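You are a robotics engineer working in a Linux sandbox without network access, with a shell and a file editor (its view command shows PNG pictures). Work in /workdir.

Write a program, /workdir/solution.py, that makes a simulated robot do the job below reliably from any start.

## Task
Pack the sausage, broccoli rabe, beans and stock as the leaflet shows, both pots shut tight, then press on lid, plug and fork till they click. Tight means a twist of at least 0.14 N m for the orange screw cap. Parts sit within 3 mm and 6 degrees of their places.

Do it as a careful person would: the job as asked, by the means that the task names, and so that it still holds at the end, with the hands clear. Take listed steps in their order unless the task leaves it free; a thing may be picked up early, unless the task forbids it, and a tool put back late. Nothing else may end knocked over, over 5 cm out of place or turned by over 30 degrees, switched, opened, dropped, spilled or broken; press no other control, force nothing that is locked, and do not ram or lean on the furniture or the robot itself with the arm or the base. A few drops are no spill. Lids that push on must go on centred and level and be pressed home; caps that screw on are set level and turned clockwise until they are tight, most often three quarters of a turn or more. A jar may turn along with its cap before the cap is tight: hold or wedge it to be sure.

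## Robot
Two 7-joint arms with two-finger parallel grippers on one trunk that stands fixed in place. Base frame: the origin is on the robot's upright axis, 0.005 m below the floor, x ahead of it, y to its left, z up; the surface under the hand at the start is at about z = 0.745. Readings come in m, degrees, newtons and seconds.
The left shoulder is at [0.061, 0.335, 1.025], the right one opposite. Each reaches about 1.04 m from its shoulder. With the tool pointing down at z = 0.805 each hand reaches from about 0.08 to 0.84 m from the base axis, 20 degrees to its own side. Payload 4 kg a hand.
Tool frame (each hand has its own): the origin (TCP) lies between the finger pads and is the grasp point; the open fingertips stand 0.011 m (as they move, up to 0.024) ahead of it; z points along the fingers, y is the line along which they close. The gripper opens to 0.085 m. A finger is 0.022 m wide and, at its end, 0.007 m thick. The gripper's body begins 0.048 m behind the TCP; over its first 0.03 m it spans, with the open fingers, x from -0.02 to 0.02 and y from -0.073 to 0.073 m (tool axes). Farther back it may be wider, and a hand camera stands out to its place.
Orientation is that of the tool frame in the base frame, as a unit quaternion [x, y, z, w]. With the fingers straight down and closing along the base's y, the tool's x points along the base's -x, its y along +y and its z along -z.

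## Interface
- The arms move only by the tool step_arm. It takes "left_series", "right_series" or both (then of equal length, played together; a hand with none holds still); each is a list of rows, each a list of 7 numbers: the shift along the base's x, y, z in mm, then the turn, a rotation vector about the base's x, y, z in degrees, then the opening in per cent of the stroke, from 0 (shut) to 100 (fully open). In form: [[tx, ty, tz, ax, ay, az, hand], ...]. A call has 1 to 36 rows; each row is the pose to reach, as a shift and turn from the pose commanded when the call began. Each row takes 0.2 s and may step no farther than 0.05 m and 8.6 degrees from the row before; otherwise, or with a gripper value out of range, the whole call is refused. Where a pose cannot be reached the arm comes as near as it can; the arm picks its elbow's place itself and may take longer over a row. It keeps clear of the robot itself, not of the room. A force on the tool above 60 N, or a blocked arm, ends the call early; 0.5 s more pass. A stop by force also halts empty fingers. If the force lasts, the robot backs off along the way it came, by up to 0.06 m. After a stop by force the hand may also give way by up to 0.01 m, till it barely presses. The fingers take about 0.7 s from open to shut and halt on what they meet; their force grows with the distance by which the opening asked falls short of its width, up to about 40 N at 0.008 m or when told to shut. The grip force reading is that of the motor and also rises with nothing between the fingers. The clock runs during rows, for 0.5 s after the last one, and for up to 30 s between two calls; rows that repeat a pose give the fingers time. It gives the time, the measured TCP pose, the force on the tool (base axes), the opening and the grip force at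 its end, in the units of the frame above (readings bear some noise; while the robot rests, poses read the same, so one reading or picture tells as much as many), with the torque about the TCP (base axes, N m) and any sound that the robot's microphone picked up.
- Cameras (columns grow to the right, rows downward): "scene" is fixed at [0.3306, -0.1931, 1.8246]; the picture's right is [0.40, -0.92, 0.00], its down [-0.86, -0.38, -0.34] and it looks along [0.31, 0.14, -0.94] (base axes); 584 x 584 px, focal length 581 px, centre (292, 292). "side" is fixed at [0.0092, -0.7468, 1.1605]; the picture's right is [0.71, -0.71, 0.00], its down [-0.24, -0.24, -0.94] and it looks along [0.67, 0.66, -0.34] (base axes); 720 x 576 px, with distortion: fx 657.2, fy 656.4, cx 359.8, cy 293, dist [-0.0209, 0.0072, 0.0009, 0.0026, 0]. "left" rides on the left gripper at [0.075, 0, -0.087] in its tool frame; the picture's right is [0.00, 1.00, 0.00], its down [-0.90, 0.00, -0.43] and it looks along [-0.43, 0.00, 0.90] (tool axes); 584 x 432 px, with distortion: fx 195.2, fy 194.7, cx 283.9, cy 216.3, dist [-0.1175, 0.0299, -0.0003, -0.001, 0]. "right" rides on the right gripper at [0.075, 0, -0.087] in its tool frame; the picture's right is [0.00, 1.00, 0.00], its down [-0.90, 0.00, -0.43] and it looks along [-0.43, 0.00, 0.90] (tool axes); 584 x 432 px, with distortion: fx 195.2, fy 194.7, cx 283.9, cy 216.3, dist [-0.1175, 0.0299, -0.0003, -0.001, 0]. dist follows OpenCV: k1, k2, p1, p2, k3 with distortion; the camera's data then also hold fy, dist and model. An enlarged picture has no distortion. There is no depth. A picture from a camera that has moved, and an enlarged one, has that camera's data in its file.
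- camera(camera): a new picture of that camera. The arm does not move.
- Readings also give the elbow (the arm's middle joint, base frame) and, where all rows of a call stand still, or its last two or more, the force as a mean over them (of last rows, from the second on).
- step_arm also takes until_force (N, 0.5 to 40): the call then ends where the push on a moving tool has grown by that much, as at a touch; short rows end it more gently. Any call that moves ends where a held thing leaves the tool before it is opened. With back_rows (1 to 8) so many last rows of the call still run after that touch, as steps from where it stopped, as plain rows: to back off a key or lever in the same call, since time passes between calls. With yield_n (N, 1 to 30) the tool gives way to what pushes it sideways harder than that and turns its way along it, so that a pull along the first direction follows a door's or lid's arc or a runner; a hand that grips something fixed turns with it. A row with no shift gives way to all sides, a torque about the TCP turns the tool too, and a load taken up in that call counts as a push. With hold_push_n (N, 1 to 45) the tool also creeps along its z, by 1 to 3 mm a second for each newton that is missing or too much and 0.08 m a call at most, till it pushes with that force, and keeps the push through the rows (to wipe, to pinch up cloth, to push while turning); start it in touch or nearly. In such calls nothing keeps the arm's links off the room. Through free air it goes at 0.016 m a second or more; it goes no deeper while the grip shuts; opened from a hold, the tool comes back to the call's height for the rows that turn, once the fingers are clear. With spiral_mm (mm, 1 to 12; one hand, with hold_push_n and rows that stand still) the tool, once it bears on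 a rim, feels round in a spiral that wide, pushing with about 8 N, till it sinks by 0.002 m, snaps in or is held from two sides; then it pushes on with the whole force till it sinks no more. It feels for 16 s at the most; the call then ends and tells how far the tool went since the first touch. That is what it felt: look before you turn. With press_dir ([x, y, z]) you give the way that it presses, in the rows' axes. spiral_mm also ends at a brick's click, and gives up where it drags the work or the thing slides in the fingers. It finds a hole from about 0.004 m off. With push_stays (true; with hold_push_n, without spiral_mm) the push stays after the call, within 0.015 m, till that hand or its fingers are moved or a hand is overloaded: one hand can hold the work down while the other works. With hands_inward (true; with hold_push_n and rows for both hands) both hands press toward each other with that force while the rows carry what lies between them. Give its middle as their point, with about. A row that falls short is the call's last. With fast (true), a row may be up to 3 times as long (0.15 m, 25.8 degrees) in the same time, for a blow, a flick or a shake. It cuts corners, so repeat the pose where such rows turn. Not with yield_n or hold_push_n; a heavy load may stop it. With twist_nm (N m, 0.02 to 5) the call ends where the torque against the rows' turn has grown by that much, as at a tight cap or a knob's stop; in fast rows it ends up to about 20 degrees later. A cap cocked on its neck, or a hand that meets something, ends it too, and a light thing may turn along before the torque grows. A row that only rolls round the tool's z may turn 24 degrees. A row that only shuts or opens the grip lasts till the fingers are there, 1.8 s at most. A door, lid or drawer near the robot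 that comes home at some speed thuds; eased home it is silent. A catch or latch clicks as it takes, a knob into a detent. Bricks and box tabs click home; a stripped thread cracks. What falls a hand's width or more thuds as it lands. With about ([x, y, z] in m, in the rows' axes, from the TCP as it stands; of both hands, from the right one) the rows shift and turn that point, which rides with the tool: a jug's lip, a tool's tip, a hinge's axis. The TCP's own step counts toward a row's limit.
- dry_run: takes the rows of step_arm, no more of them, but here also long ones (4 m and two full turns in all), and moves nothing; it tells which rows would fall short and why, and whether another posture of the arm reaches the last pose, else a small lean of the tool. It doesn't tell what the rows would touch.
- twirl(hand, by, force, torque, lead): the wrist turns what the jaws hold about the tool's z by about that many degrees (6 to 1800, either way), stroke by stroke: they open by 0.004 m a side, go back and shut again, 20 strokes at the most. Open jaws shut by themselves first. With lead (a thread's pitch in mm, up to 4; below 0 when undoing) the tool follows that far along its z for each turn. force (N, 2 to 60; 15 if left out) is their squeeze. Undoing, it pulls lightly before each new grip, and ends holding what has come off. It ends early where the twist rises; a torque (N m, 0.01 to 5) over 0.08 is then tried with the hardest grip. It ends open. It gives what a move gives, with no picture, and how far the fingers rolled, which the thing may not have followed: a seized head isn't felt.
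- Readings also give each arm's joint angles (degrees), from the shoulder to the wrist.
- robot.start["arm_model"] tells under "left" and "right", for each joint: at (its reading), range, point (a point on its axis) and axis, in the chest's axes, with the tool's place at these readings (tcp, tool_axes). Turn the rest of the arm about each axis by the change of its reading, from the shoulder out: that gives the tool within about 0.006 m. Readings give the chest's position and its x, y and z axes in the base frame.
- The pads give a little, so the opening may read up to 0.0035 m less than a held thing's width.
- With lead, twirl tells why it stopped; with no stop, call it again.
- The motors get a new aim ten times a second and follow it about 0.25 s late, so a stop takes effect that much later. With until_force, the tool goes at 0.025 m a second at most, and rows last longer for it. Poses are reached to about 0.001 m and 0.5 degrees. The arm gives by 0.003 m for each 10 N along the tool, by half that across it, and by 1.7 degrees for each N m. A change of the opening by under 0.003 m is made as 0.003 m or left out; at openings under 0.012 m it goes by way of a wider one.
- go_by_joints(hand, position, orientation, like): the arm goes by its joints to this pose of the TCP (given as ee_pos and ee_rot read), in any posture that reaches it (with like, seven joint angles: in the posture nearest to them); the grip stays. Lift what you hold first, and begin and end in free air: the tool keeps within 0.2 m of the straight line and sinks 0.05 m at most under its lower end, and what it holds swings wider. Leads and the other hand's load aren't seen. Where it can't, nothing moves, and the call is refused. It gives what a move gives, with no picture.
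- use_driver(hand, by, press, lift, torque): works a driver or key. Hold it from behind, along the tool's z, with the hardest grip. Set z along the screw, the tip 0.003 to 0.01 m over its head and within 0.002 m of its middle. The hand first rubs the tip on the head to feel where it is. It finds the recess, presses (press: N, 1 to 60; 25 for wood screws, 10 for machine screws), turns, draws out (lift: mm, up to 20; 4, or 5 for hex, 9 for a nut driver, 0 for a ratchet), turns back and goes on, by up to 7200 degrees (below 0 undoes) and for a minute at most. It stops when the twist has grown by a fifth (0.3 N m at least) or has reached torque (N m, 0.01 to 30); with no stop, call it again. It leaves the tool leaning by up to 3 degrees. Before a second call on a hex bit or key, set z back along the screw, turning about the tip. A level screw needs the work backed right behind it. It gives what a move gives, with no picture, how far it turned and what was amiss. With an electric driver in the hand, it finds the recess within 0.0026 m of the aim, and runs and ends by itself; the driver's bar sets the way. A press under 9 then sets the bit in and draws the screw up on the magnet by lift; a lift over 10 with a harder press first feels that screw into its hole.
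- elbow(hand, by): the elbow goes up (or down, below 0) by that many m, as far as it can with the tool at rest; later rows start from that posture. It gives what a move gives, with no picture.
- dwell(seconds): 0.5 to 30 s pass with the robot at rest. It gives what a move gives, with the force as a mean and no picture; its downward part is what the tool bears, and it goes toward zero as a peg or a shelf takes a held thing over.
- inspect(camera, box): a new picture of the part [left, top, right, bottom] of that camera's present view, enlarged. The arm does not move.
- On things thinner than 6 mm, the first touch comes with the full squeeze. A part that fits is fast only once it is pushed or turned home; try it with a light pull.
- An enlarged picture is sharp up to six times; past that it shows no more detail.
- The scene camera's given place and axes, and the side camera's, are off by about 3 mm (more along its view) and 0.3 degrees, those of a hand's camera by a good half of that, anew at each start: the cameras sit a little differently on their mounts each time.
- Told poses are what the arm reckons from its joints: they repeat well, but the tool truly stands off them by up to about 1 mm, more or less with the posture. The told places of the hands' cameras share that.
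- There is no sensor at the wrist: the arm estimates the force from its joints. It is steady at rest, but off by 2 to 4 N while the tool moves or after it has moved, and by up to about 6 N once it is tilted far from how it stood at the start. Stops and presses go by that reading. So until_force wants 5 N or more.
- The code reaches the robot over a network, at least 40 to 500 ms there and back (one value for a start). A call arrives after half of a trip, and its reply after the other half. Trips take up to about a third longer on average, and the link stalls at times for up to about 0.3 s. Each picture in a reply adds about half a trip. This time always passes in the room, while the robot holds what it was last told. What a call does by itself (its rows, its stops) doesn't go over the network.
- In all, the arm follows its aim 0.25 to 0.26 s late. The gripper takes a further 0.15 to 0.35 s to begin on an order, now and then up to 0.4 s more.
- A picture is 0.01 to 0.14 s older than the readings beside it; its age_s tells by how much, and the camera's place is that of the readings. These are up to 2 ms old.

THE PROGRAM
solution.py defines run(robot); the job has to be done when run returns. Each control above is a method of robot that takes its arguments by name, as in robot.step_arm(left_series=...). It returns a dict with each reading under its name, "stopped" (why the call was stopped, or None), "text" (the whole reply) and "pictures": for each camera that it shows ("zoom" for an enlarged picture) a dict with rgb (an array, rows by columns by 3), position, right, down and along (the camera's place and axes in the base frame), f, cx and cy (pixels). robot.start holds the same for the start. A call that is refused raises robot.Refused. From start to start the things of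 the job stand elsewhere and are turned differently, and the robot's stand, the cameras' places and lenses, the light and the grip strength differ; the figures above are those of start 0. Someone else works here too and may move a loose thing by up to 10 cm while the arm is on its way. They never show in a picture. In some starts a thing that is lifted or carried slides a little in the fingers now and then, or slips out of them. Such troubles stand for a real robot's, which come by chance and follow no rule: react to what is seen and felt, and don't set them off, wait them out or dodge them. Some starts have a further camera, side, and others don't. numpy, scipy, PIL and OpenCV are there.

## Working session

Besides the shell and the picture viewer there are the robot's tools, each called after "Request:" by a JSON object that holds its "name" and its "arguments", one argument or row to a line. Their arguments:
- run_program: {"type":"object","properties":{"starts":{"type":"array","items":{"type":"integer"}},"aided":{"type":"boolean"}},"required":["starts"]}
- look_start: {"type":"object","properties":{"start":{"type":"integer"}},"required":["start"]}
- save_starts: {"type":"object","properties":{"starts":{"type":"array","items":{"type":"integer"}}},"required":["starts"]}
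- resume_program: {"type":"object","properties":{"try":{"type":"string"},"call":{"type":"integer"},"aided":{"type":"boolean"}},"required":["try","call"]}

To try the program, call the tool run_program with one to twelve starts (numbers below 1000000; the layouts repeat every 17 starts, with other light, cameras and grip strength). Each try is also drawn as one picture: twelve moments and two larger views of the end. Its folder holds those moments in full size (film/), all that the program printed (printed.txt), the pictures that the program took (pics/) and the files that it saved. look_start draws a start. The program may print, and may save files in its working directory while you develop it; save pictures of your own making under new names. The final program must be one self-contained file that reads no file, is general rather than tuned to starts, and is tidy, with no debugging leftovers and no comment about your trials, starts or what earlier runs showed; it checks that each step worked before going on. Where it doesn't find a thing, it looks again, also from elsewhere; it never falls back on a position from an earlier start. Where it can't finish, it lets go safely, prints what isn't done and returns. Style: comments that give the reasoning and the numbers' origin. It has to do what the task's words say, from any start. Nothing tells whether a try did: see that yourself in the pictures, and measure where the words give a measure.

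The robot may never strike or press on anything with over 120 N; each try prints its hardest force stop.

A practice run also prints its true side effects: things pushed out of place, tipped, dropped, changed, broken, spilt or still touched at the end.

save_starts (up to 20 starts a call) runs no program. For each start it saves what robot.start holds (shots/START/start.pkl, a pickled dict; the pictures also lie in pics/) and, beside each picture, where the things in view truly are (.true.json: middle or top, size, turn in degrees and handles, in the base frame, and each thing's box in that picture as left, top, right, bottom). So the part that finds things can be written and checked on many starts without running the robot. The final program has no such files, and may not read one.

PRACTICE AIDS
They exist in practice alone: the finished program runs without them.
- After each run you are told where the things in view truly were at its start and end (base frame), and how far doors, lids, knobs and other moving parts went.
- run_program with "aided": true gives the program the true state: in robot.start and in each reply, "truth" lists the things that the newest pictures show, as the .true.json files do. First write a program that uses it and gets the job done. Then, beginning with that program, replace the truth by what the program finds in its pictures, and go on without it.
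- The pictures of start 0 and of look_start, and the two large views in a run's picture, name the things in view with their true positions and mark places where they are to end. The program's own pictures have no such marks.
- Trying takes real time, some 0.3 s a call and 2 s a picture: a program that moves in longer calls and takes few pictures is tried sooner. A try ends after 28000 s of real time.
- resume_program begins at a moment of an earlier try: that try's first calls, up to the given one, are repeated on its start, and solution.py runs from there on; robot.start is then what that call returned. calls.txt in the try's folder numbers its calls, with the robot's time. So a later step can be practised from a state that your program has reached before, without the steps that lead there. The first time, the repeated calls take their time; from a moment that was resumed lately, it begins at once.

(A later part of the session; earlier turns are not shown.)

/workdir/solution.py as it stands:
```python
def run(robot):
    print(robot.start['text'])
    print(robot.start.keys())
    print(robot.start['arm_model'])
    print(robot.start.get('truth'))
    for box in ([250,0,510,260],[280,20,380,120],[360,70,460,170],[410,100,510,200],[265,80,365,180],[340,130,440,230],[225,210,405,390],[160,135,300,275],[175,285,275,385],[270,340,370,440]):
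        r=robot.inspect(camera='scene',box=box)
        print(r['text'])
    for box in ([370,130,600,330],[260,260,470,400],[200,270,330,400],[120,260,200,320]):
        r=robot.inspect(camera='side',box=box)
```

View /workdir/tmp/a.png

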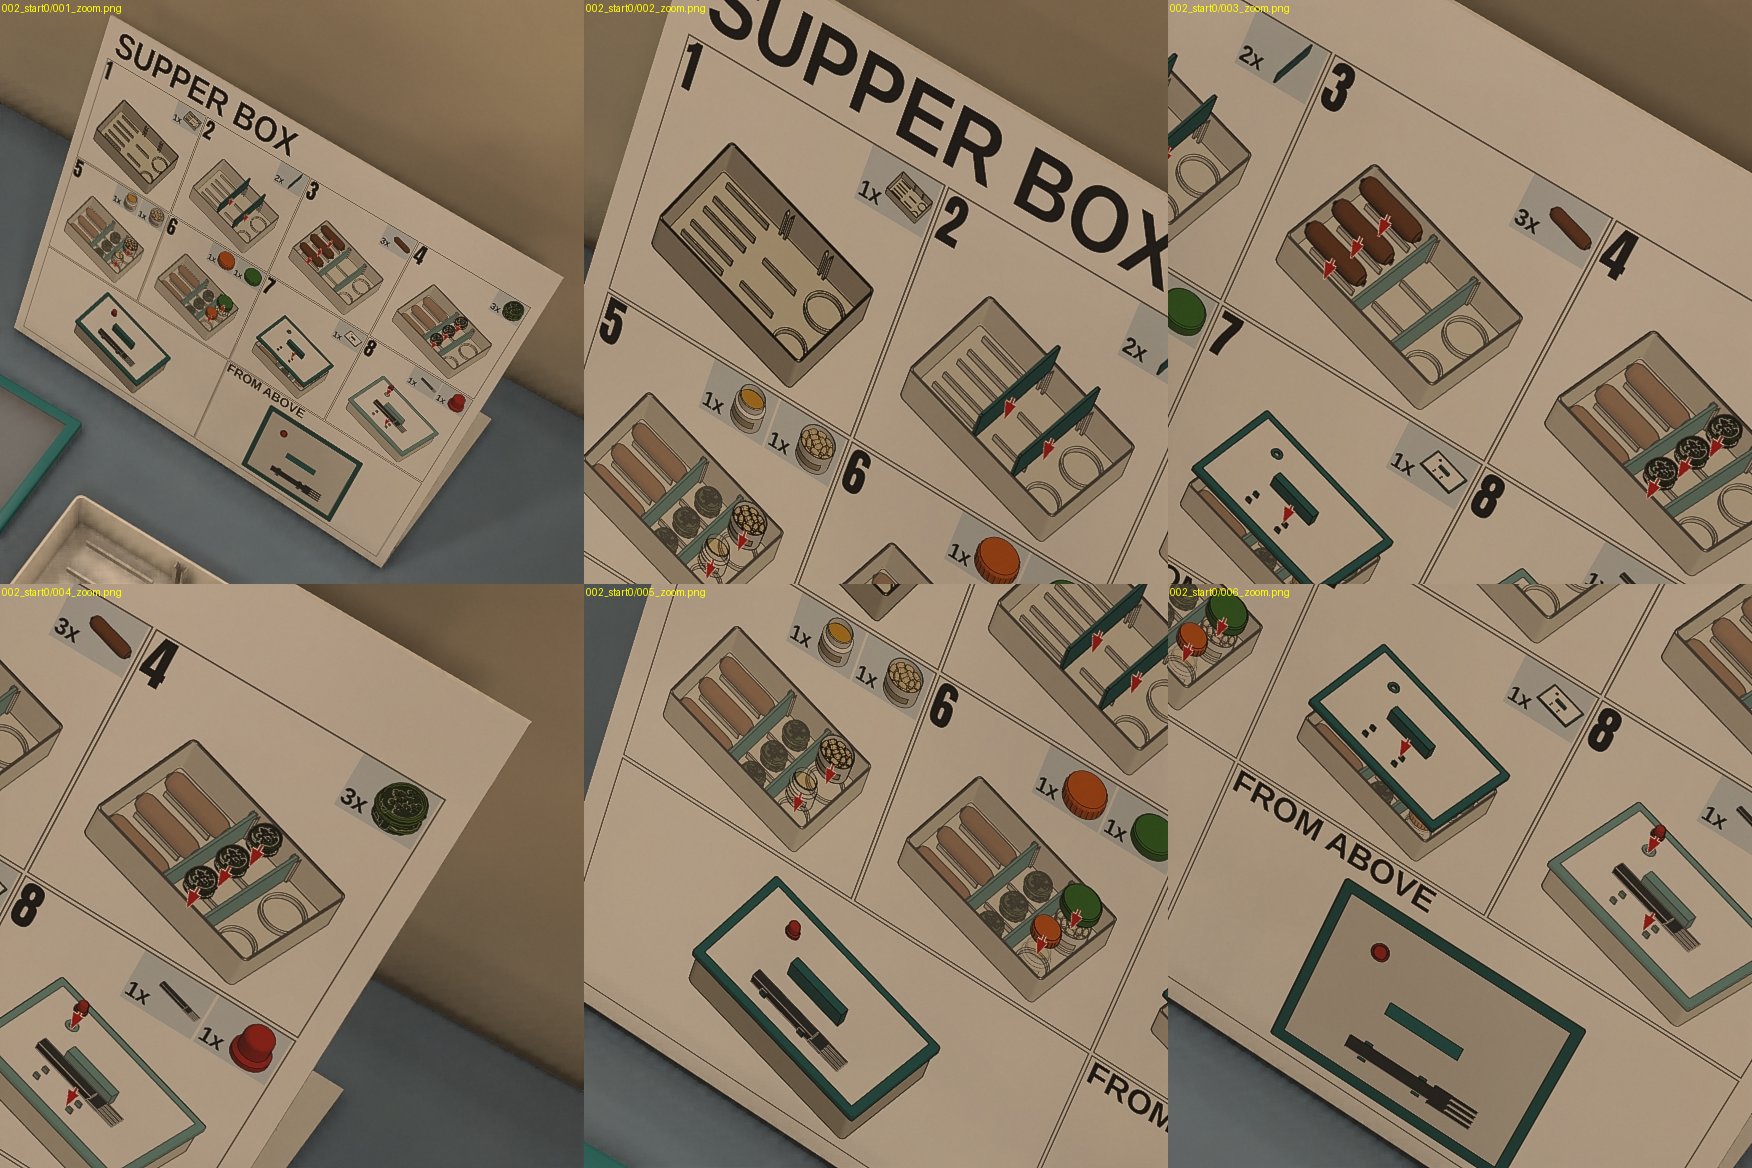

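View /workdir/tmp/b.png

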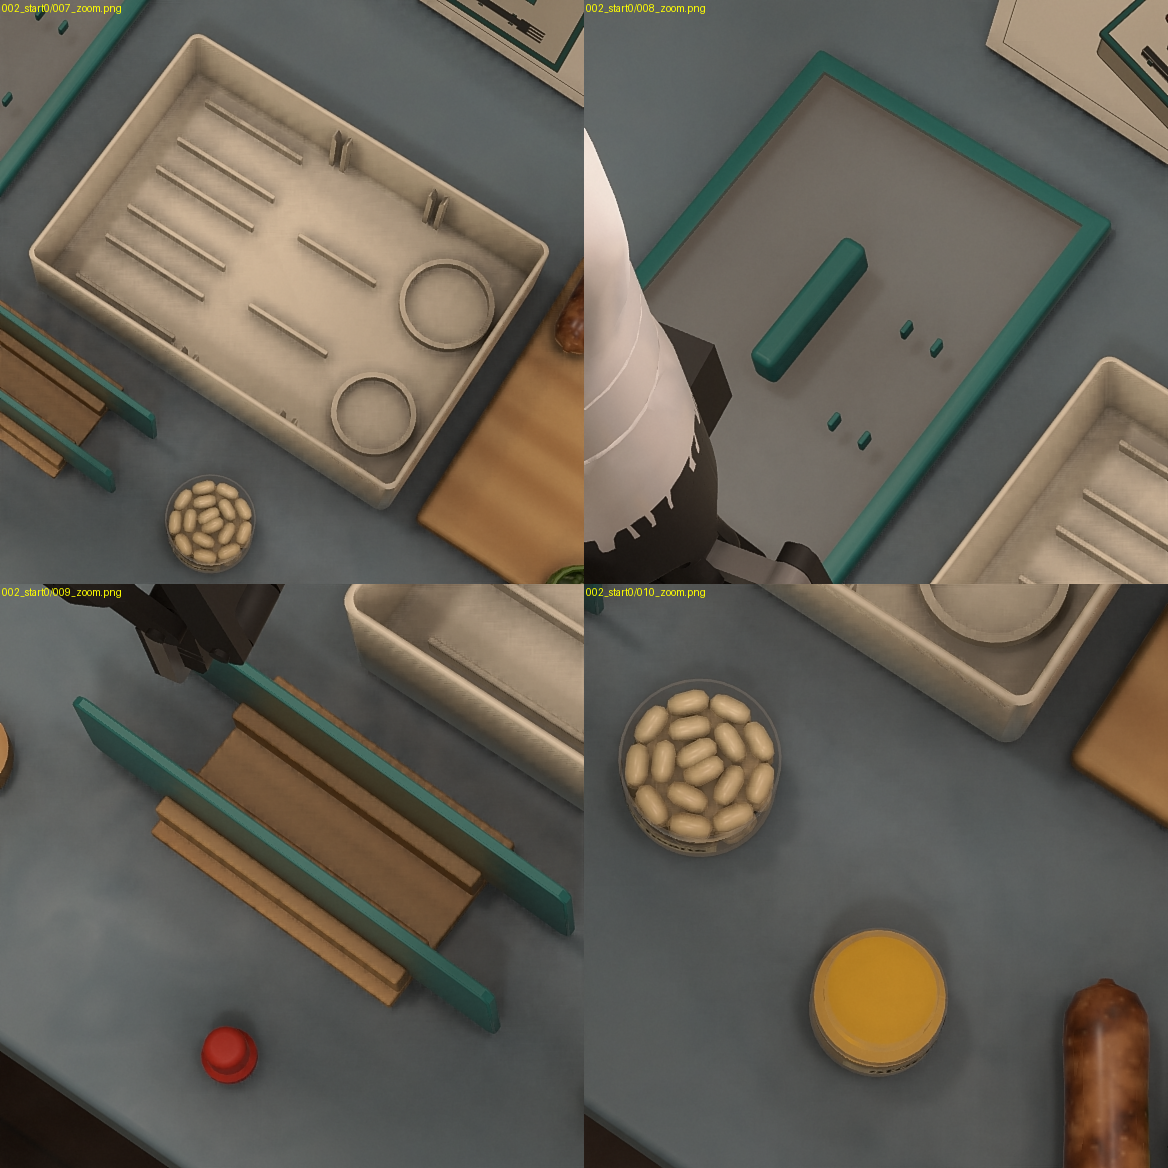

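View /workdir/tmp/c.png

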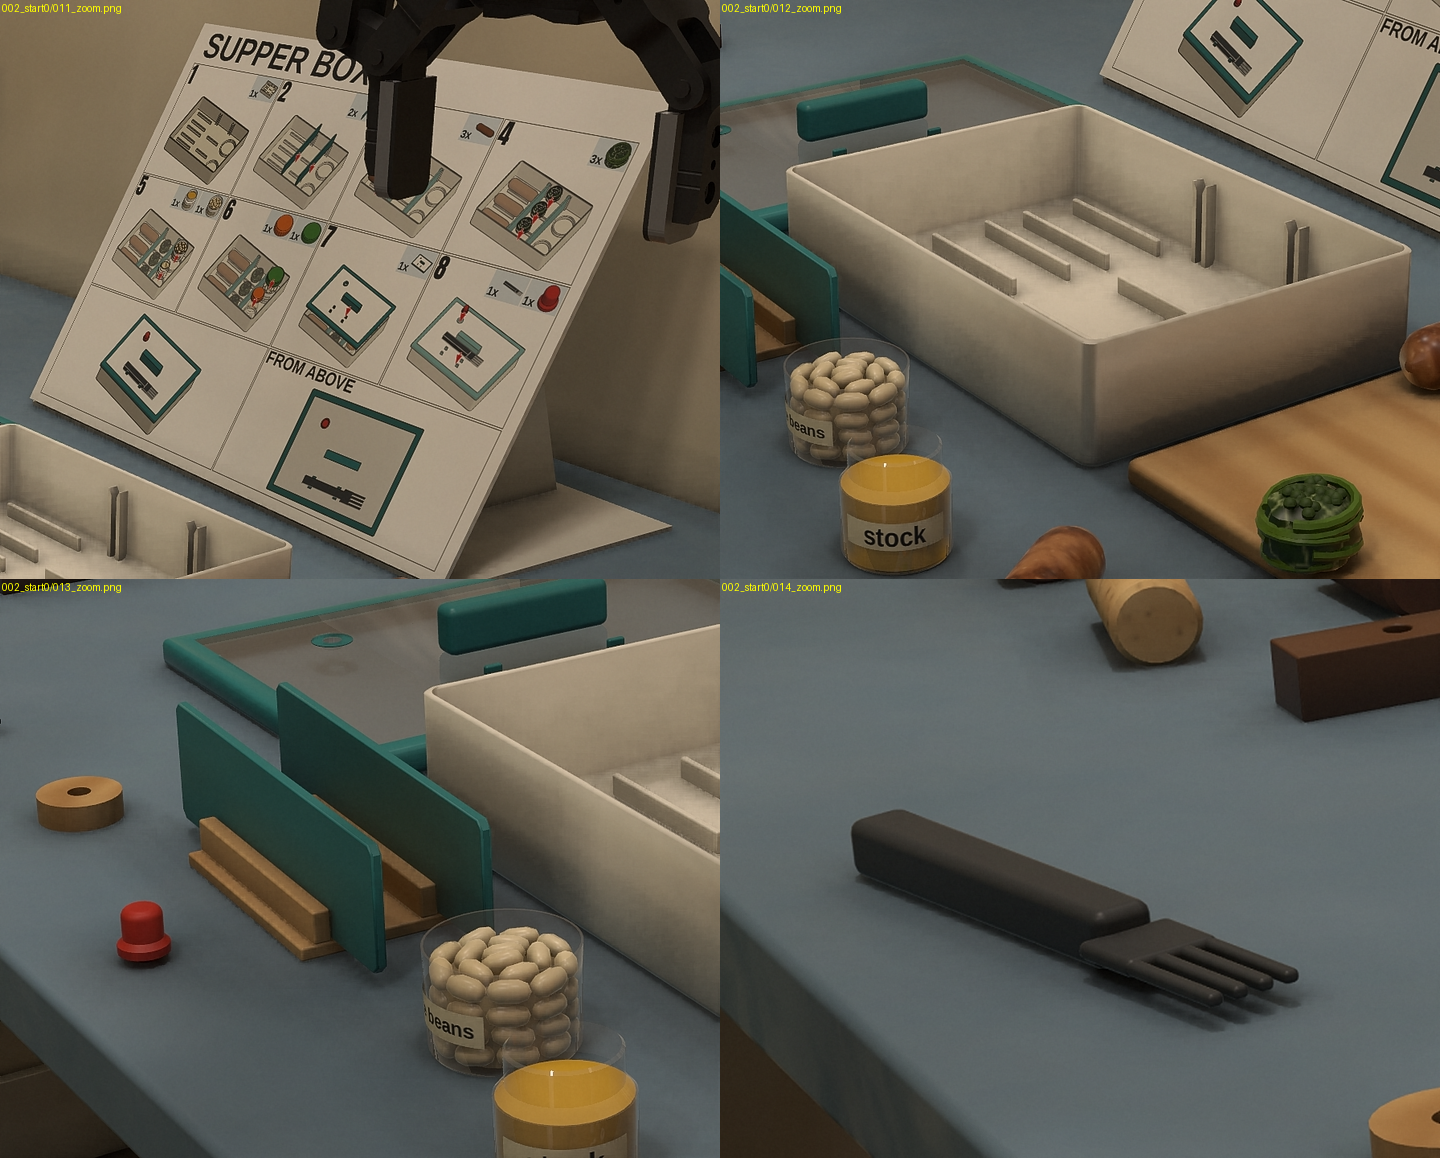

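View /workdir/tmp/d.png

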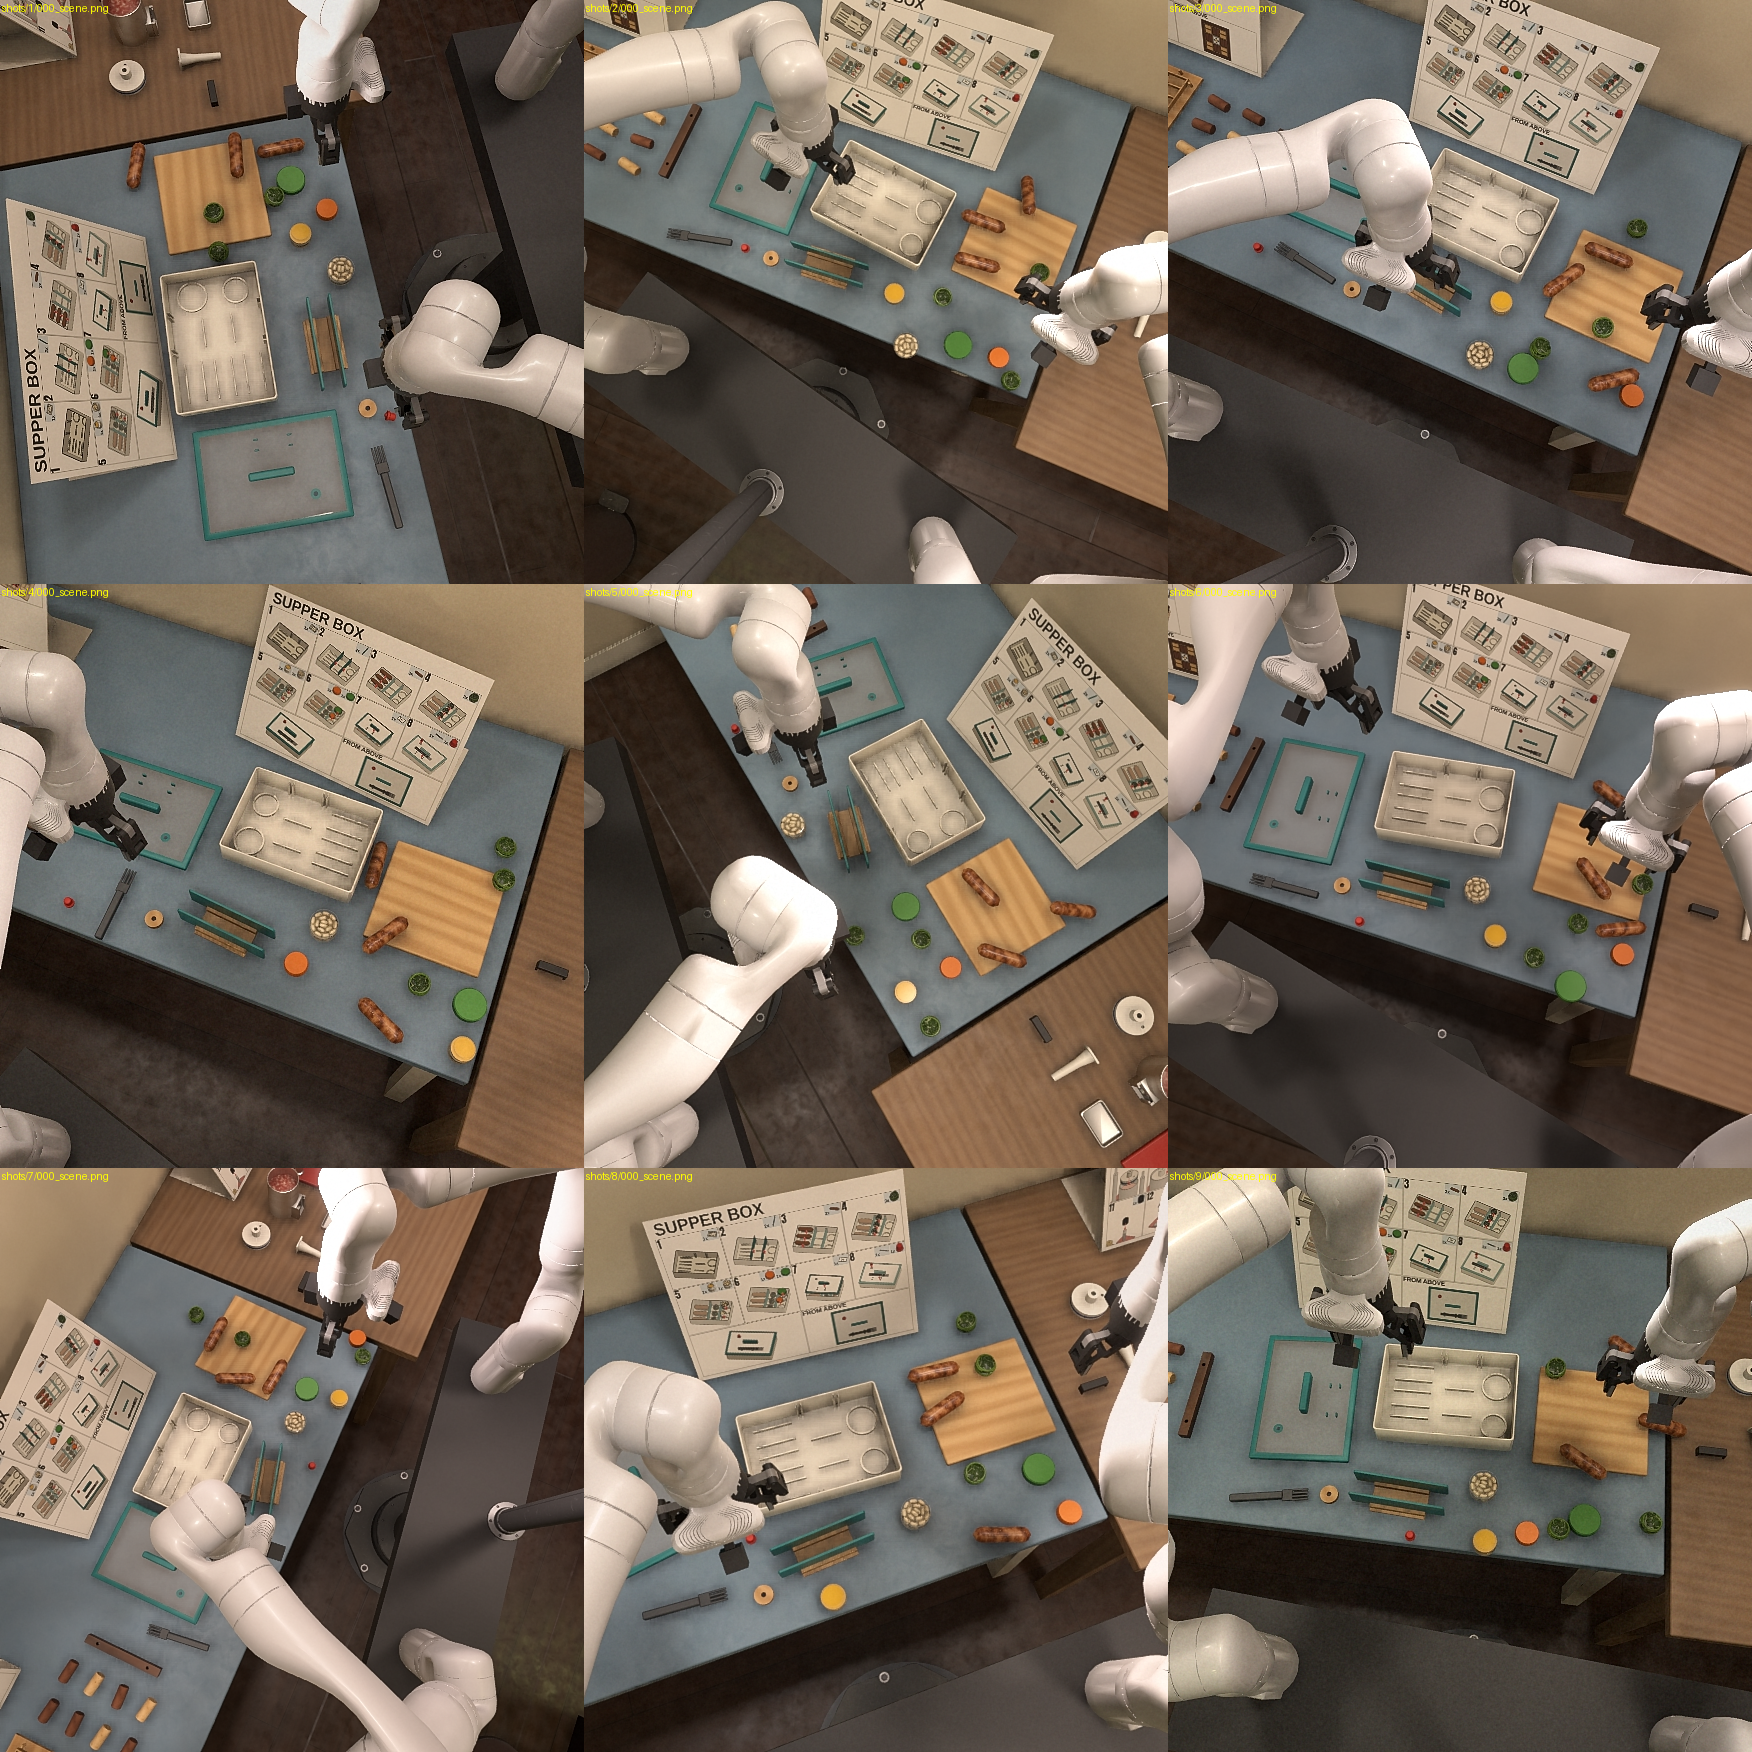

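View /workdir/tmp/e.png

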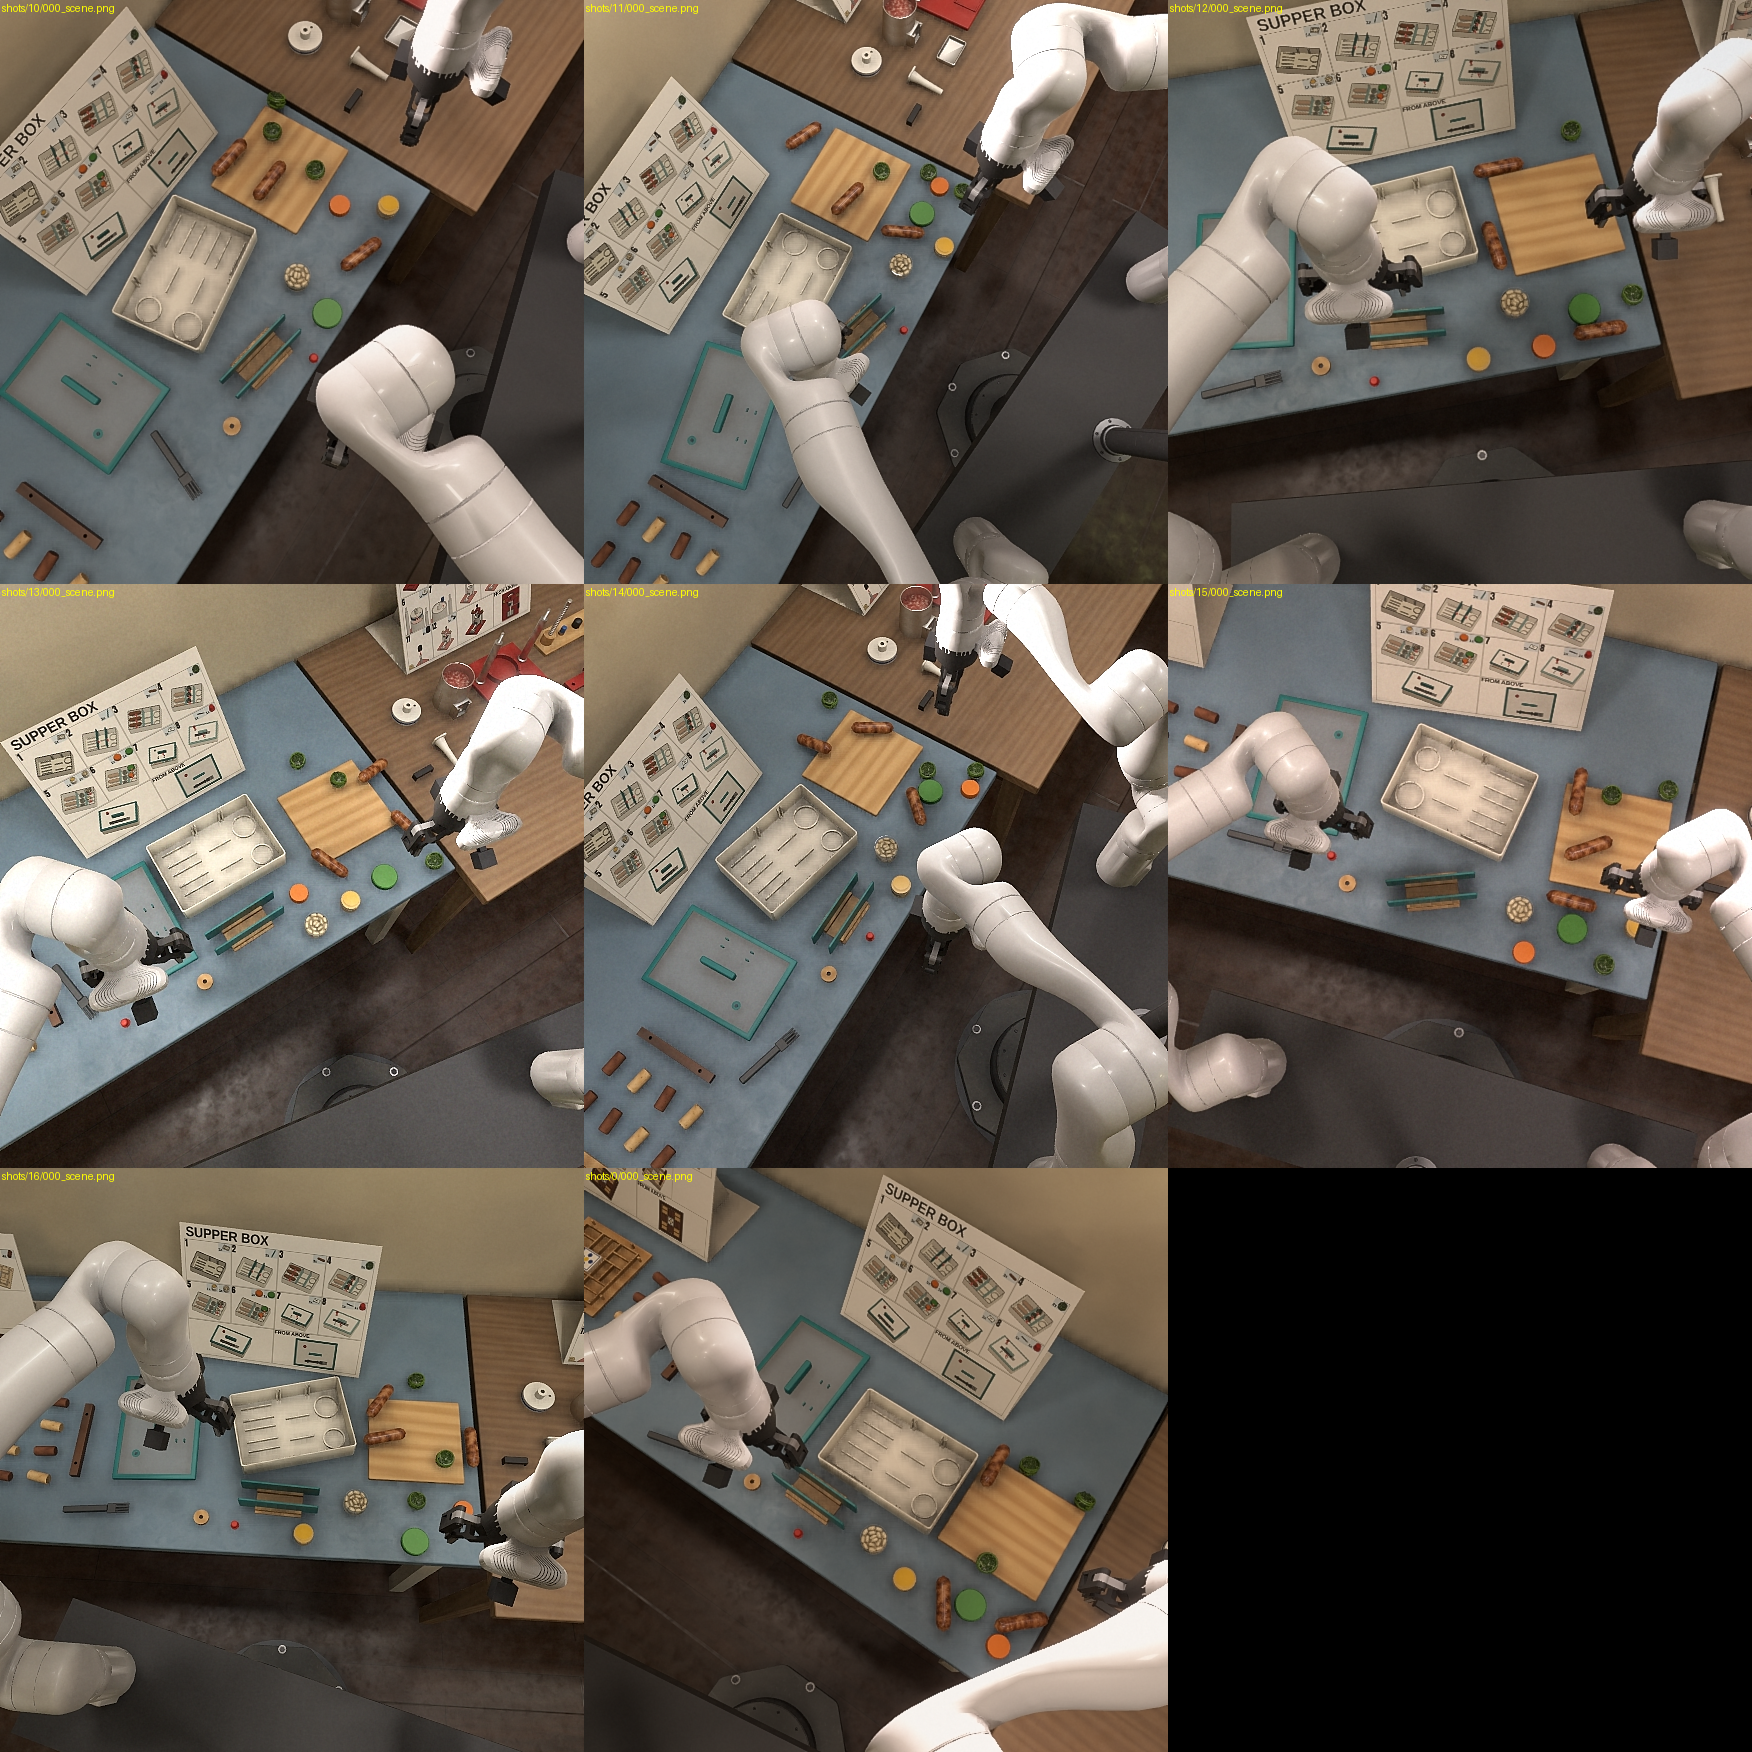

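```bash
cd /workdir; cat > dev/tab.py <<'E'
import json,glob,pickle,numpy as np,collections
T=collections.defaultdict(list)
for s in range(17):
    things={}
    for f in glob.glob(f'shots/{s}/pics/*.true.json'):
        for t in json.load(open(f))['things']:
            things[(t['name'],tuple(t['centre']))]=t
    for t in things.values(): T[t['name']].append((s,t))
    st=pickle.load(open(f'shots/{s}/start.pkl','rb'))
    p=st['pictures']
    print(s,list(p),[ (k,p[k]['rgb'].shape[:2],round(p[k]['f'])) for k in p],np.round(p['scene']['position'],2),np.round(st['left_ee_pos'],2),np.round(st['right_ee_pos'],2),'dist' in p['scene'])
for n,l in T.items():
    print(n,set(tuple(t['size']) for s,t in l),len(l))
    if n in('browned sausage','broccoli rabe bundle'):
        print('  '+' '.join(f"{s}:{t['centre'][2]*1000-745:.0f}/{t['tilt']}" for s,t in l))
    elif n in ('supper box','box lid','travel fork','divider','vent plug'):
        print('  '+' '.join(f"{s}:({t['centre'][0]:.2f},{t['centre'][1]:.2f},{t['yaw']:.0f}"+(f",T{t['tilt']}" if t['tilt'] else '')+")" for s,t in (l[::2] if n=='divider' else l)))
    c=np.array([t['centre'] for s,t in l]);print('  range',c.min(0),c.max(0),'maxtilt',max(t['tilt'] for s,t in l))
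E
python3 dev/tab.py; python3 -c "
import cv2,scipy,numpy,sys;print(cv2.__version__,scipy.__version__,numpy.__version__,sys.version)"; pip list 2>/dev/null
```

```text
0 ['scene', 'right', 'left', 'side'] [('scene', (584, 584), 581), ('right', (432, 584), 195), ('left', (432, 584), 195), ('side', (576, 720), 657)] [ 0.33 -0.19  1.82] [0.54 0.08 1.03] [ 0.53 -0.46  1.05] False
1 ['scene', 'right', 'left', 'side'] [('scene', (584, 584), 622), ('right', (432, 584), 195), ('left', (432, 584), 195), ('side', (576, 720), 766)] [0.65 0.3  1.87] [0.49 0.23 1.  ] [ 0.52 -0.16  0.99] False
2 ['scene', 'right', 'left', 'side'] [('scene', (584, 584), 528), ('right', (432, 584), 195), ('left', (432, 584), 195), ('side', (576, 720), 586)] [ 0.26 -0.05  1.83] [0.49 0.23 0.99] [ 0.49 -0.23  1.01] False
3 ['scene', 'right', 'left', 'side'] [('scene', (584, 584), 576), ('right', (432, 584), 195), ('left', (432, 584), 195), ('side', (576, 720), 722)] [ 0.14 -0.15  1.8 ] [0.38 0.03 1.01] [ 0.41 -0.35  1.08] False
4 ['scene', 'right', 'left', 'side'] [('scene', (584, 584), 732), ('right', (432, 584), 195), ('left', (432, 584), 195), ('side', (576, 720), 754)] [ 0.24 -0.02  1.97] [0.45 0.43 1.1 ] [ 0.49 -0.53  1.05] False
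5 ['scene', 'right', 'left', 'side'] [('scene', (584, 584), 566), ('right', (432, 584), 195), ('left', (432, 584), 195), ('side', (576, 720), 766)] [ 0.49 -0.25  1.85] [0.52 0.15 1.  ] [ 0.43 -0.15  1.07] False
6 ['scene', 'right', 'left', 'side'] [('scene', (584, 584), 556), ('right', (432, 584), 195), ('left', (432, 584), 195), ('side', (576, 720), 642)] [ 0.15 -0.05  1.78] [0.52 0.37 1.04] [ 0.53 -0.11  1.02] False
7 ['scene', 'right', 'left', 'side'] [('scene', (584, 584), 500), ('right', (432, 584), 195), ('left', (432, 584), 195), ('side', (576, 720), 730)] [0.38 0.25 1.89] [0.49 0.23 1.01] [ 0.43 -0.16  1.09] False
8 ['scene', 'right', 'left', 'side'] [('scene', (584, 584), 662), ('right', (432, 584), 195), ('left', (432, 584), 195), ('side', (576, 720), 737)] [0.18 0.02 1.86] [0.44 0.12 1.06] [ 0.5  -0.44  1.01] False
9 ['scene', 'right', 'left', 'side'] [('scene', (584, 584), 618), ('right', (432, 584), 195), ('left', (432, 584), 195), ('side', (576, 720), 637)] [0.08 0.02 1.81] [0.5  0.22 1.06] [ 0.52 -0.16  1.01] False
10 ['scene', 'right', 'left', 'side'] [('scene', (584, 584), 592), ('right', (432, 584), 195), ('left', (432, 584), 195), ('side', (576, 720), 676)] [0.49 0.22 1.85] [0.43 0.16 1.08] [ 0.47 -0.27  1.08] False
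11 ['scene', 'right', 'left', 'side'] [('scene', (584, 584), 532), ('right', (432, 584), 195), ('left', (432, 584), 195), ('side', (576, 720), 741)] [0.36 0.25 1.88] [0.49 0.24 1.  ] [ 0.44 -0.14  1.08] False
12 ['scene', 'right', 'left', 'side'] [('scene', (584, 584), 647), ('right', (432, 584), 195), ('left', (432, 584), 195), ('side', (576, 720), 766)] [0.2  0.07 1.87] [0.42 0.18 1.07] [ 0.51 -0.19  1.04] False
13 ['scene', 'right', 'left', 'side'] [('scene', (584, 584), 519), ('right', (432, 584), 195), ('left', (432, 584), 195), ('side', (576, 720), 713)] [0.24 0.14 1.81] [0.46 0.29 1.04] [ 0.5  -0.22  1.03] False
14 ['scene', 'right', 'left', 'side'] [('scene', (584, 584), 722), ('right', (432, 584), 195), ('left', (432, 584), 195), ('side', (576, 720), 766)] [0.36 0.42 2.17] [0.37 0.04 1.03] [ 0.49 -0.41  1.08] False
15 ['scene', 'right', 'left', 'side'] [('scene', (584, 584), 790), ('right', (432, 584), 195), ('left', (432, 584), 195), ('side', (576, 720), 766)] [ 0.21 -0.    2.22] [0.46 0.28 1.03] [ 0.5  -0.22  1.01] False
16 ['scene', 'right', 'left', 'side'] [('scene', (584, 584), 508), ('right', (432, 584), 195), ('left', (432, 584), 195), ('side', (576, 720), 682)] [0.18 0.   1.79] [0.47 0.27 1.06] [ 0.41 -0.21  1.08] False
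supper box {(0.252, 0.176, 0.056)} 17
  0:(0.69,-0.08,-100) 1:(0.75,0.08,-91) 2:(0.56,0.13,-83) 3:(0.61,0.00,-94) 4:(0.74,0.31,104) 5:(0.71,0.11,-82) 6:(0.57,0.22,-70) 7:(0.66,0.08,-96) 8:(0.60,-0.02,-94) 9:(0.58,0.14,-85) 10:(0.77,0.01,86) 11:(0.68,0.15,-80) 12:(0.61,0.15,-79) 13:(0.72,0.13,-79) 14:(0.74,-0.13,-115) 15:(0.65,0.12,81) 16:(0.65,0.16,-61)
  range [ 0.558 -0.133  0.759] [0.772 0.306 0.773] maxtilt 0
divider {(0.004, 0.168, 0.046)} 34
  0:(0.55,0.04,-12) 1:(0.54,0.13,-2) 2:(0.37,0.15,17) 3:(0.42,0.04,-9) 4:(0.50,0.31,9) 5:(0.54,0.09,-6) 6:(0.37,0.20,15) 7:(0.47,0.08,9) 8:(0.42,0.03,3) 9:(0.36,0.18,1) 10:(0.57,0.11,-23) 11:(0.48,0.14,-9) 12:(0.42,0.17,1) 13:(0.54,0.12,13) 14:(0.56,-0.04,-13) 15:(0.43,0.12,22) 16:(0.46,0.13,11)
  range [ 0.36  -0.044  0.759] [0.604 0.315 0.773] maxtilt 0
browned sausage {(0.095, 0.025, 0.025)} 51
  0:13/135 0:13/0 0:25/0 1:10/0 1:-2/0 1:-2/0 2:21/0 2:21/0 2:17/17 3:13/0 3:25/0 3:25/0 4:21/0 4:9/0 4:9/90 5:11/0 5:5/14 5:11/0 6:9/90 6:21/0 6:9/0 7:20/0 7:20/0 7:20/0 8:20/0 8:20/0 8:8/0 9:15/0 9:10/14 9:3/0 10:10/0 10:22/0 10:22/0 11:24/0 11:12/0 11:12/0 12:9/0 12:9/0 12:9/45 13:6/14 13:6/14 13:9/20 14:15/16 14:7/0 14:19/0 15:4/90 15:16/0 15:16/0 16:4/0 16:16/0 16:16/0
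  range [ 0.352 -0.49   0.743] [0.913 0.164 0.77 ] maxtilt 135
broccoli rabe bundle {(0.04, 0.04, 0.028)} 51
  0:18/18 0:26/0 0:19/32 1:4/21 1:5/32 1:12/0 2:22/0 2:10/0 2:10/0 3:18/20 3:14/0 3:26/0 4:11/0 4:23/0 4:11/0 5:0/0 5:0/0 5:0/0 6:11/0 6:11/0 6:23/0 7:21/0 7:9/0 7:9/0 8:9/0 8:9/0 8:21/0 9:4/0 9:4/0 9:16/0 10:23/0 10:23/0 10:16/31 11:14/0 11:26/0 11:14/0 12:10/0 12:22/0 12:10/0 13:1/0 13:13/0 13:1/0 14:8/0 14:8/0 14:8/0 15:6/0 15:6/0 15:18/0 16:6/0 16:18/0 16:6/0
  range [ 0.367 -0.539  0.745] [ 0.943 -0.012  0.771] maxtilt 32
white bean pot {(0.051, 0.051, 0.036)} 17
  range [ 0.343 -0.208  0.749] [0.62  0.174 0.763] maxtilt 0
chicken stock pot {(0.042, 0.042, 0.044)} 17
  range [ 0.323 -0.265  0.753] [0.575 0.058 0.767] maxtilt 0
green pot lid {(0.058, 0.057, 0.015)} 17
  range [ 0.361 -0.379  0.738] [ 0.65  -0.018  0.753] maxtilt 0
orange screw cap {(0.042, 0.042, 0.015)} 17
  range [ 0.349 -0.414  0.738] [0.645 0.176 0.753] maxtilt 0
box lid {(0.259, 0.183, 0.034)} 17
  0:(0.78,0.18,-10) 1:(0.69,0.33,-2) 2:(0.50,0.39,14) 3:(0.56,0.28,89) 4:(0.62,0.59,105) 5:(0.64,0.40,180) 6:(0.45,0.48,18) 7:(0.66,0.32,-6) 8:(0.64,0.29,8) 9:(0.54,0.40,8) 10:(0.87,0.27,-14) 11:(0.62,0.44,-70) 12:(0.55,0.44,-2) 13:(0.64,0.36,11) 14:(0.78,0.15,-10) 15:(0.63,0.43,-176) 16:(0.57,0.45,17)
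  range [0.45  0.149 0.748] [0.87  0.592 0.762] maxtilt 0
vent plug {(0.018, 0.018, 0.02)} 17
  0:(0.49,0.04,-122) 1:(0.47,0.28,-117,T98) 2:(0.32,0.32,-130) 3:(0.38,0.38,131) 4:(0.40,0.57,136) 5:(0.41,0.39,59) 6:(0.29,0.24,115) 7:(0.40,0.01,159) 8:(0.49,0.14,5) 9:(0.31,0.15,24) 10:(0.49,0.07,-127) 11:(0.42,0.08,-34) 12:(0.35,0.21,151) 13:(0.45,0.42,30) 14:(0.52,-0.01,-17) 15:(0.47,0.33,-173) 16:(0.40,0.20,-102)
  range [ 0.286 -0.014  0.739] [0.516 0.574 0.755] maxtilt 98
travel fork {(0.14, 0.022, 0.013)} 17
  0:(0.56,0.33,-86) 1:(0.50,0.39,-87) 2:(0.28,0.42,116) 3:(0.39,0.28,80) 4:(0.44,0.51,15) 5:(0.47,0.35,-87) 6:(0.27,0.41,105) 7:(0.57,0.47,1) 8:(0.42,0.28,-94) 9:(0.34,0.42,-76) 10:(0.66,0.33,147) 11:(0.41,0.44,-84) 12:(0.36,0.45,-80) 13:(0.55,0.50,-157) 14:(0.63,0.28,-118) 15:(0.46,0.46,-88) 16:(0.35,0.50,-71)
  range [0.272 0.275 0.737] [0.663 0.505 0.752] maxtilt 0
4.12.0 1.16.1 2.3.5 3.13.15 (main, Aug  5 2026, 12:25:43) [GCC 15.3.0]
```

```bash
cd /workdir; cat > dev/lib0.py <<'E'
import numpy as np, cv2, time, pickle
from scipy.spatial.transform import Rotation as Rot
def Rz(a): return Rot.from_euler('z',a,degrees=True).as_matrix()
def rot(v,a): return Rot.from_rotvec(np.array(v,float)/np.linalg.norm(v)*np.radians(a)).as_matrix()
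def down(psi): return Rz(psi)@np.diag([1.,-1,-1])
class B:
    def __init__(s,robot):
        s.r=robot; s.last=robot.start; s.grip={h:min(100,s.last[h+'_finger_gap']/.085*100) for h in('left','right')}; s.truth=s.last.get('truth'); s.n=0; s.log=[]
    def pose(s,h): return np.array(s.last[h+'_ee_pos'])*1000, Rot.from_quat(s.last[h+'_ee_rot']).as_matrix()
    def show(s,h,tag=''):
        r=s.last;p,R=s.pose(h)
        extra=[l for l in r['text'].split('\n') if not l.startswith(('left_','right_','chest','time_s'))]
        print(tag,h,'t',r['time_s'],'p',p.round(1),'psi %.1f tilt %.1f'%(np.degrees(np.arctan2(R[1,0],R[0,0])),np.degrees(np.arccos(min(1,-R[2,2])))),'F',r[h+'_wrist_force'],'M',r[h+'_moment'],'gap',r[h+'_finger_gap'],r[h+'_gripper_force'],'J',np.round(r[h+'_joint angles']).astype(int).tolist(),r['stopped'] or '',extra or '')
    def rows(s,h,rows,**k):
        s.last=s.r.step_arm(**{h+'_series':[[float(x) for x in r] for r in rows]},**k); s.grip[h]=rows[-1][6]; return s.last
    def move(s,h,p=None,R=None,g=None,step=40,rstep=8,turn=None,hold=0,**k):
        p0,R0=s.pose(h)
        d=np.zeros(3) if p is None else np.array(p)-p0
        w=np.zeros(3) if R is None else Rot.from_matrix(R@R0.T).as_rotvec(degrees=True)
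        if turn is not None: w=np.array([0,0,turn])
        n=int(max(1,np.ceil(np.linalg.norm(d)/step),np.ceil(np.linalg.norm(w)/rstep)))
        g=s.grip[h] if g is None else g/85*100
        return s.rows(h,[[*(d*min(i,n)/n),*(w*min(i,n)/n),g] for i in range(1,n+1+hold)],**k)
    def rel(s,h,d,**k): return s.move(h,s.pose(h)[0]+d,**k)
    def jaw(s,h,g,n=1): return s.rows(h,[[0,0,0,0,0,0,g/85*100]]*n)
    def zoom(s,cam,p,half,tag=''):
        if cam in('left','right'):
            t,R=s.pose(cam); c=t+R@[75,0,-87]; A=np.array([[0,1,0],[-.903,0,-.43],[-.43,0,.903]])@R.T; P=dict(f=195.2,cx=283.9,cy=216.3,dist=[-.1175,.03]);W,H=584,432
        else:
            if not hasattr(s,cam): setattr(s,cam,s.r.camera(camera=cam)['pictures'][cam])
            P=getattr(s,cam); c=np.array(P['position'])*1000;A=np.array([P['right'],P['down'],P['along']]);H,W=P['rgb'].shape[:2]
        q=A@(np.array(p)-c);x=q[:2]/q[2];r2=x@x;k=P.get('dist',[0,0]);x=x*(1+k[0]*r2+k[1]*r2*r2)
        u,v=x*P['f']+[P['cx'],P['cy']];hh=half/q[2]*P['f'];hw=hh*W/H
        r=s.r.inspect(camera=cam,box=[int(max(0,u-hw)),int(max(0,v-hh)),int(min(W,u+hw)),int(min(H,v+hh))])
        s.log.append((tag,cam,dict(r['pictures']['zoom']),s.pose(cam) if cam in('left','right') else None,r.get('truth')))
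        return r
    def save(s): pickle.dump(s.log,open('log.pkl','wb'))
    def look(s):
        s.truth=s.r.camera(camera='scene')['truth'];return s.truth
    def T(s,name): return [t for t in s.truth if name in t['name']]
    def C(s,name,i=0): return np.array(s.T(name)[i]['centre'])*1000
E
cat dev/lib0.py - > solution.py <<'E'
def run(robot):
    b=B(robot)
    box=b.C('supper');lid=b.C('box lid')
    t=time.time()
    r=b.move('left',[450,400,1000],turn=90);print(time.time()-t, r.keys(), type(r['pictures']), list(r['pictures']), r['text'], r['left_ee_pos'], r['left_ee_rot'], len(r.get('truth',[])))
    b.show('left')
    b.move('right',[box[0],box[1],950],turn=80);b.show('right')
    for psi in (-100,-10,80):
        b.move('right',[box[0],box[1],900],down(psi));b.show('right')
        r=b.zoom('right',box,150,'box')
    print(r.keys(),r['text'],{k:v for k,v in r['pictures']['zoom'].items() if k!='rgb'})
    Rb=Rz(-100)
    for dx,dy in((-70,45),(-70,-45),(10,45),(10,-45),(85,45),(85,-45)):
        q=box+Rb@[dx,dy,-25]
        c=box+Rb@[dx*.8,dy*.3,0]
        b.move('right',np.array([c[0],c[1],870])-down(-10)@[75,0,0],down(-10));b.show('right')
        b.zoom('right',q,60,'boxpart')
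    for name,half in(('bean',40),('stock',40),('green',40),('orange',35)):
        c=b.C(name)
        b.move('right',c+[0,0,110],down(-90));b.show('right')
        b.zoom('right',c,half,name);b.zoom('side',c,half,name)
    c=b.C('brocc',1);b.move('right',c+[0,0,110],down(-90));b.show('right');b.zoom('right',c,35,'broc');b.zoom('side',c,35,'broc')
    c=b.C('saus',1);b.move('right',c+[0,0,110],down(-90));b.show('right');b.zoom('right',c,55,'saus');b.zoom('side',c,55,'saus')
    b.move('right',[400,-500,1000]);b.show('right')
    for psi in (-100,-10,80):
        b.move('left',[lid[0],lid[1],900],down(psi));b.show('left')
        b.zoom('left',lid,150,'lid')
    b.move('left',[lid[0],lid[1],860],down(-10))
    b.zoom('left',lid+Rz(-10)@[0,-50,0],50,'clips');b.zoom('left',lid+Rz(-10)@[-80,45,0],30,'hole')
    b.move('left',[lid[0],lid[1],860],down(-100))
    b.zoom('left',lid+Rz(-10)@[0,-50,0],50,'clips');b.zoom('left',lid+Rz(-10)@[-80,45,0],30,'hole')
    c=b.C('fork');b.move('left',c+[0,0,110],down(0));b.show('left');b.zoom('left',c,65,'fork')
    c=b.C('plug');b.move('left',c+[0,0,110],down(-90));b.show('left');b.zoom('left',c,25,'plug');b.zoom('side',c,25,'plug')
    print(robot.dry_run(left_series=[[0,0,0,0,0,-170,100]]))
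    print(robot.dry_run(left_series=[[0,0,0,0,0,90,100],[600,0,0,0,0,90,100]]))
    b.move('right',[400,-380,1000],down(45),g=40,hold=3);b.show('right');b.zoom('side',[400,-380,1020],80,'finger')
    b.save()
E
```

```text
(no output)
```

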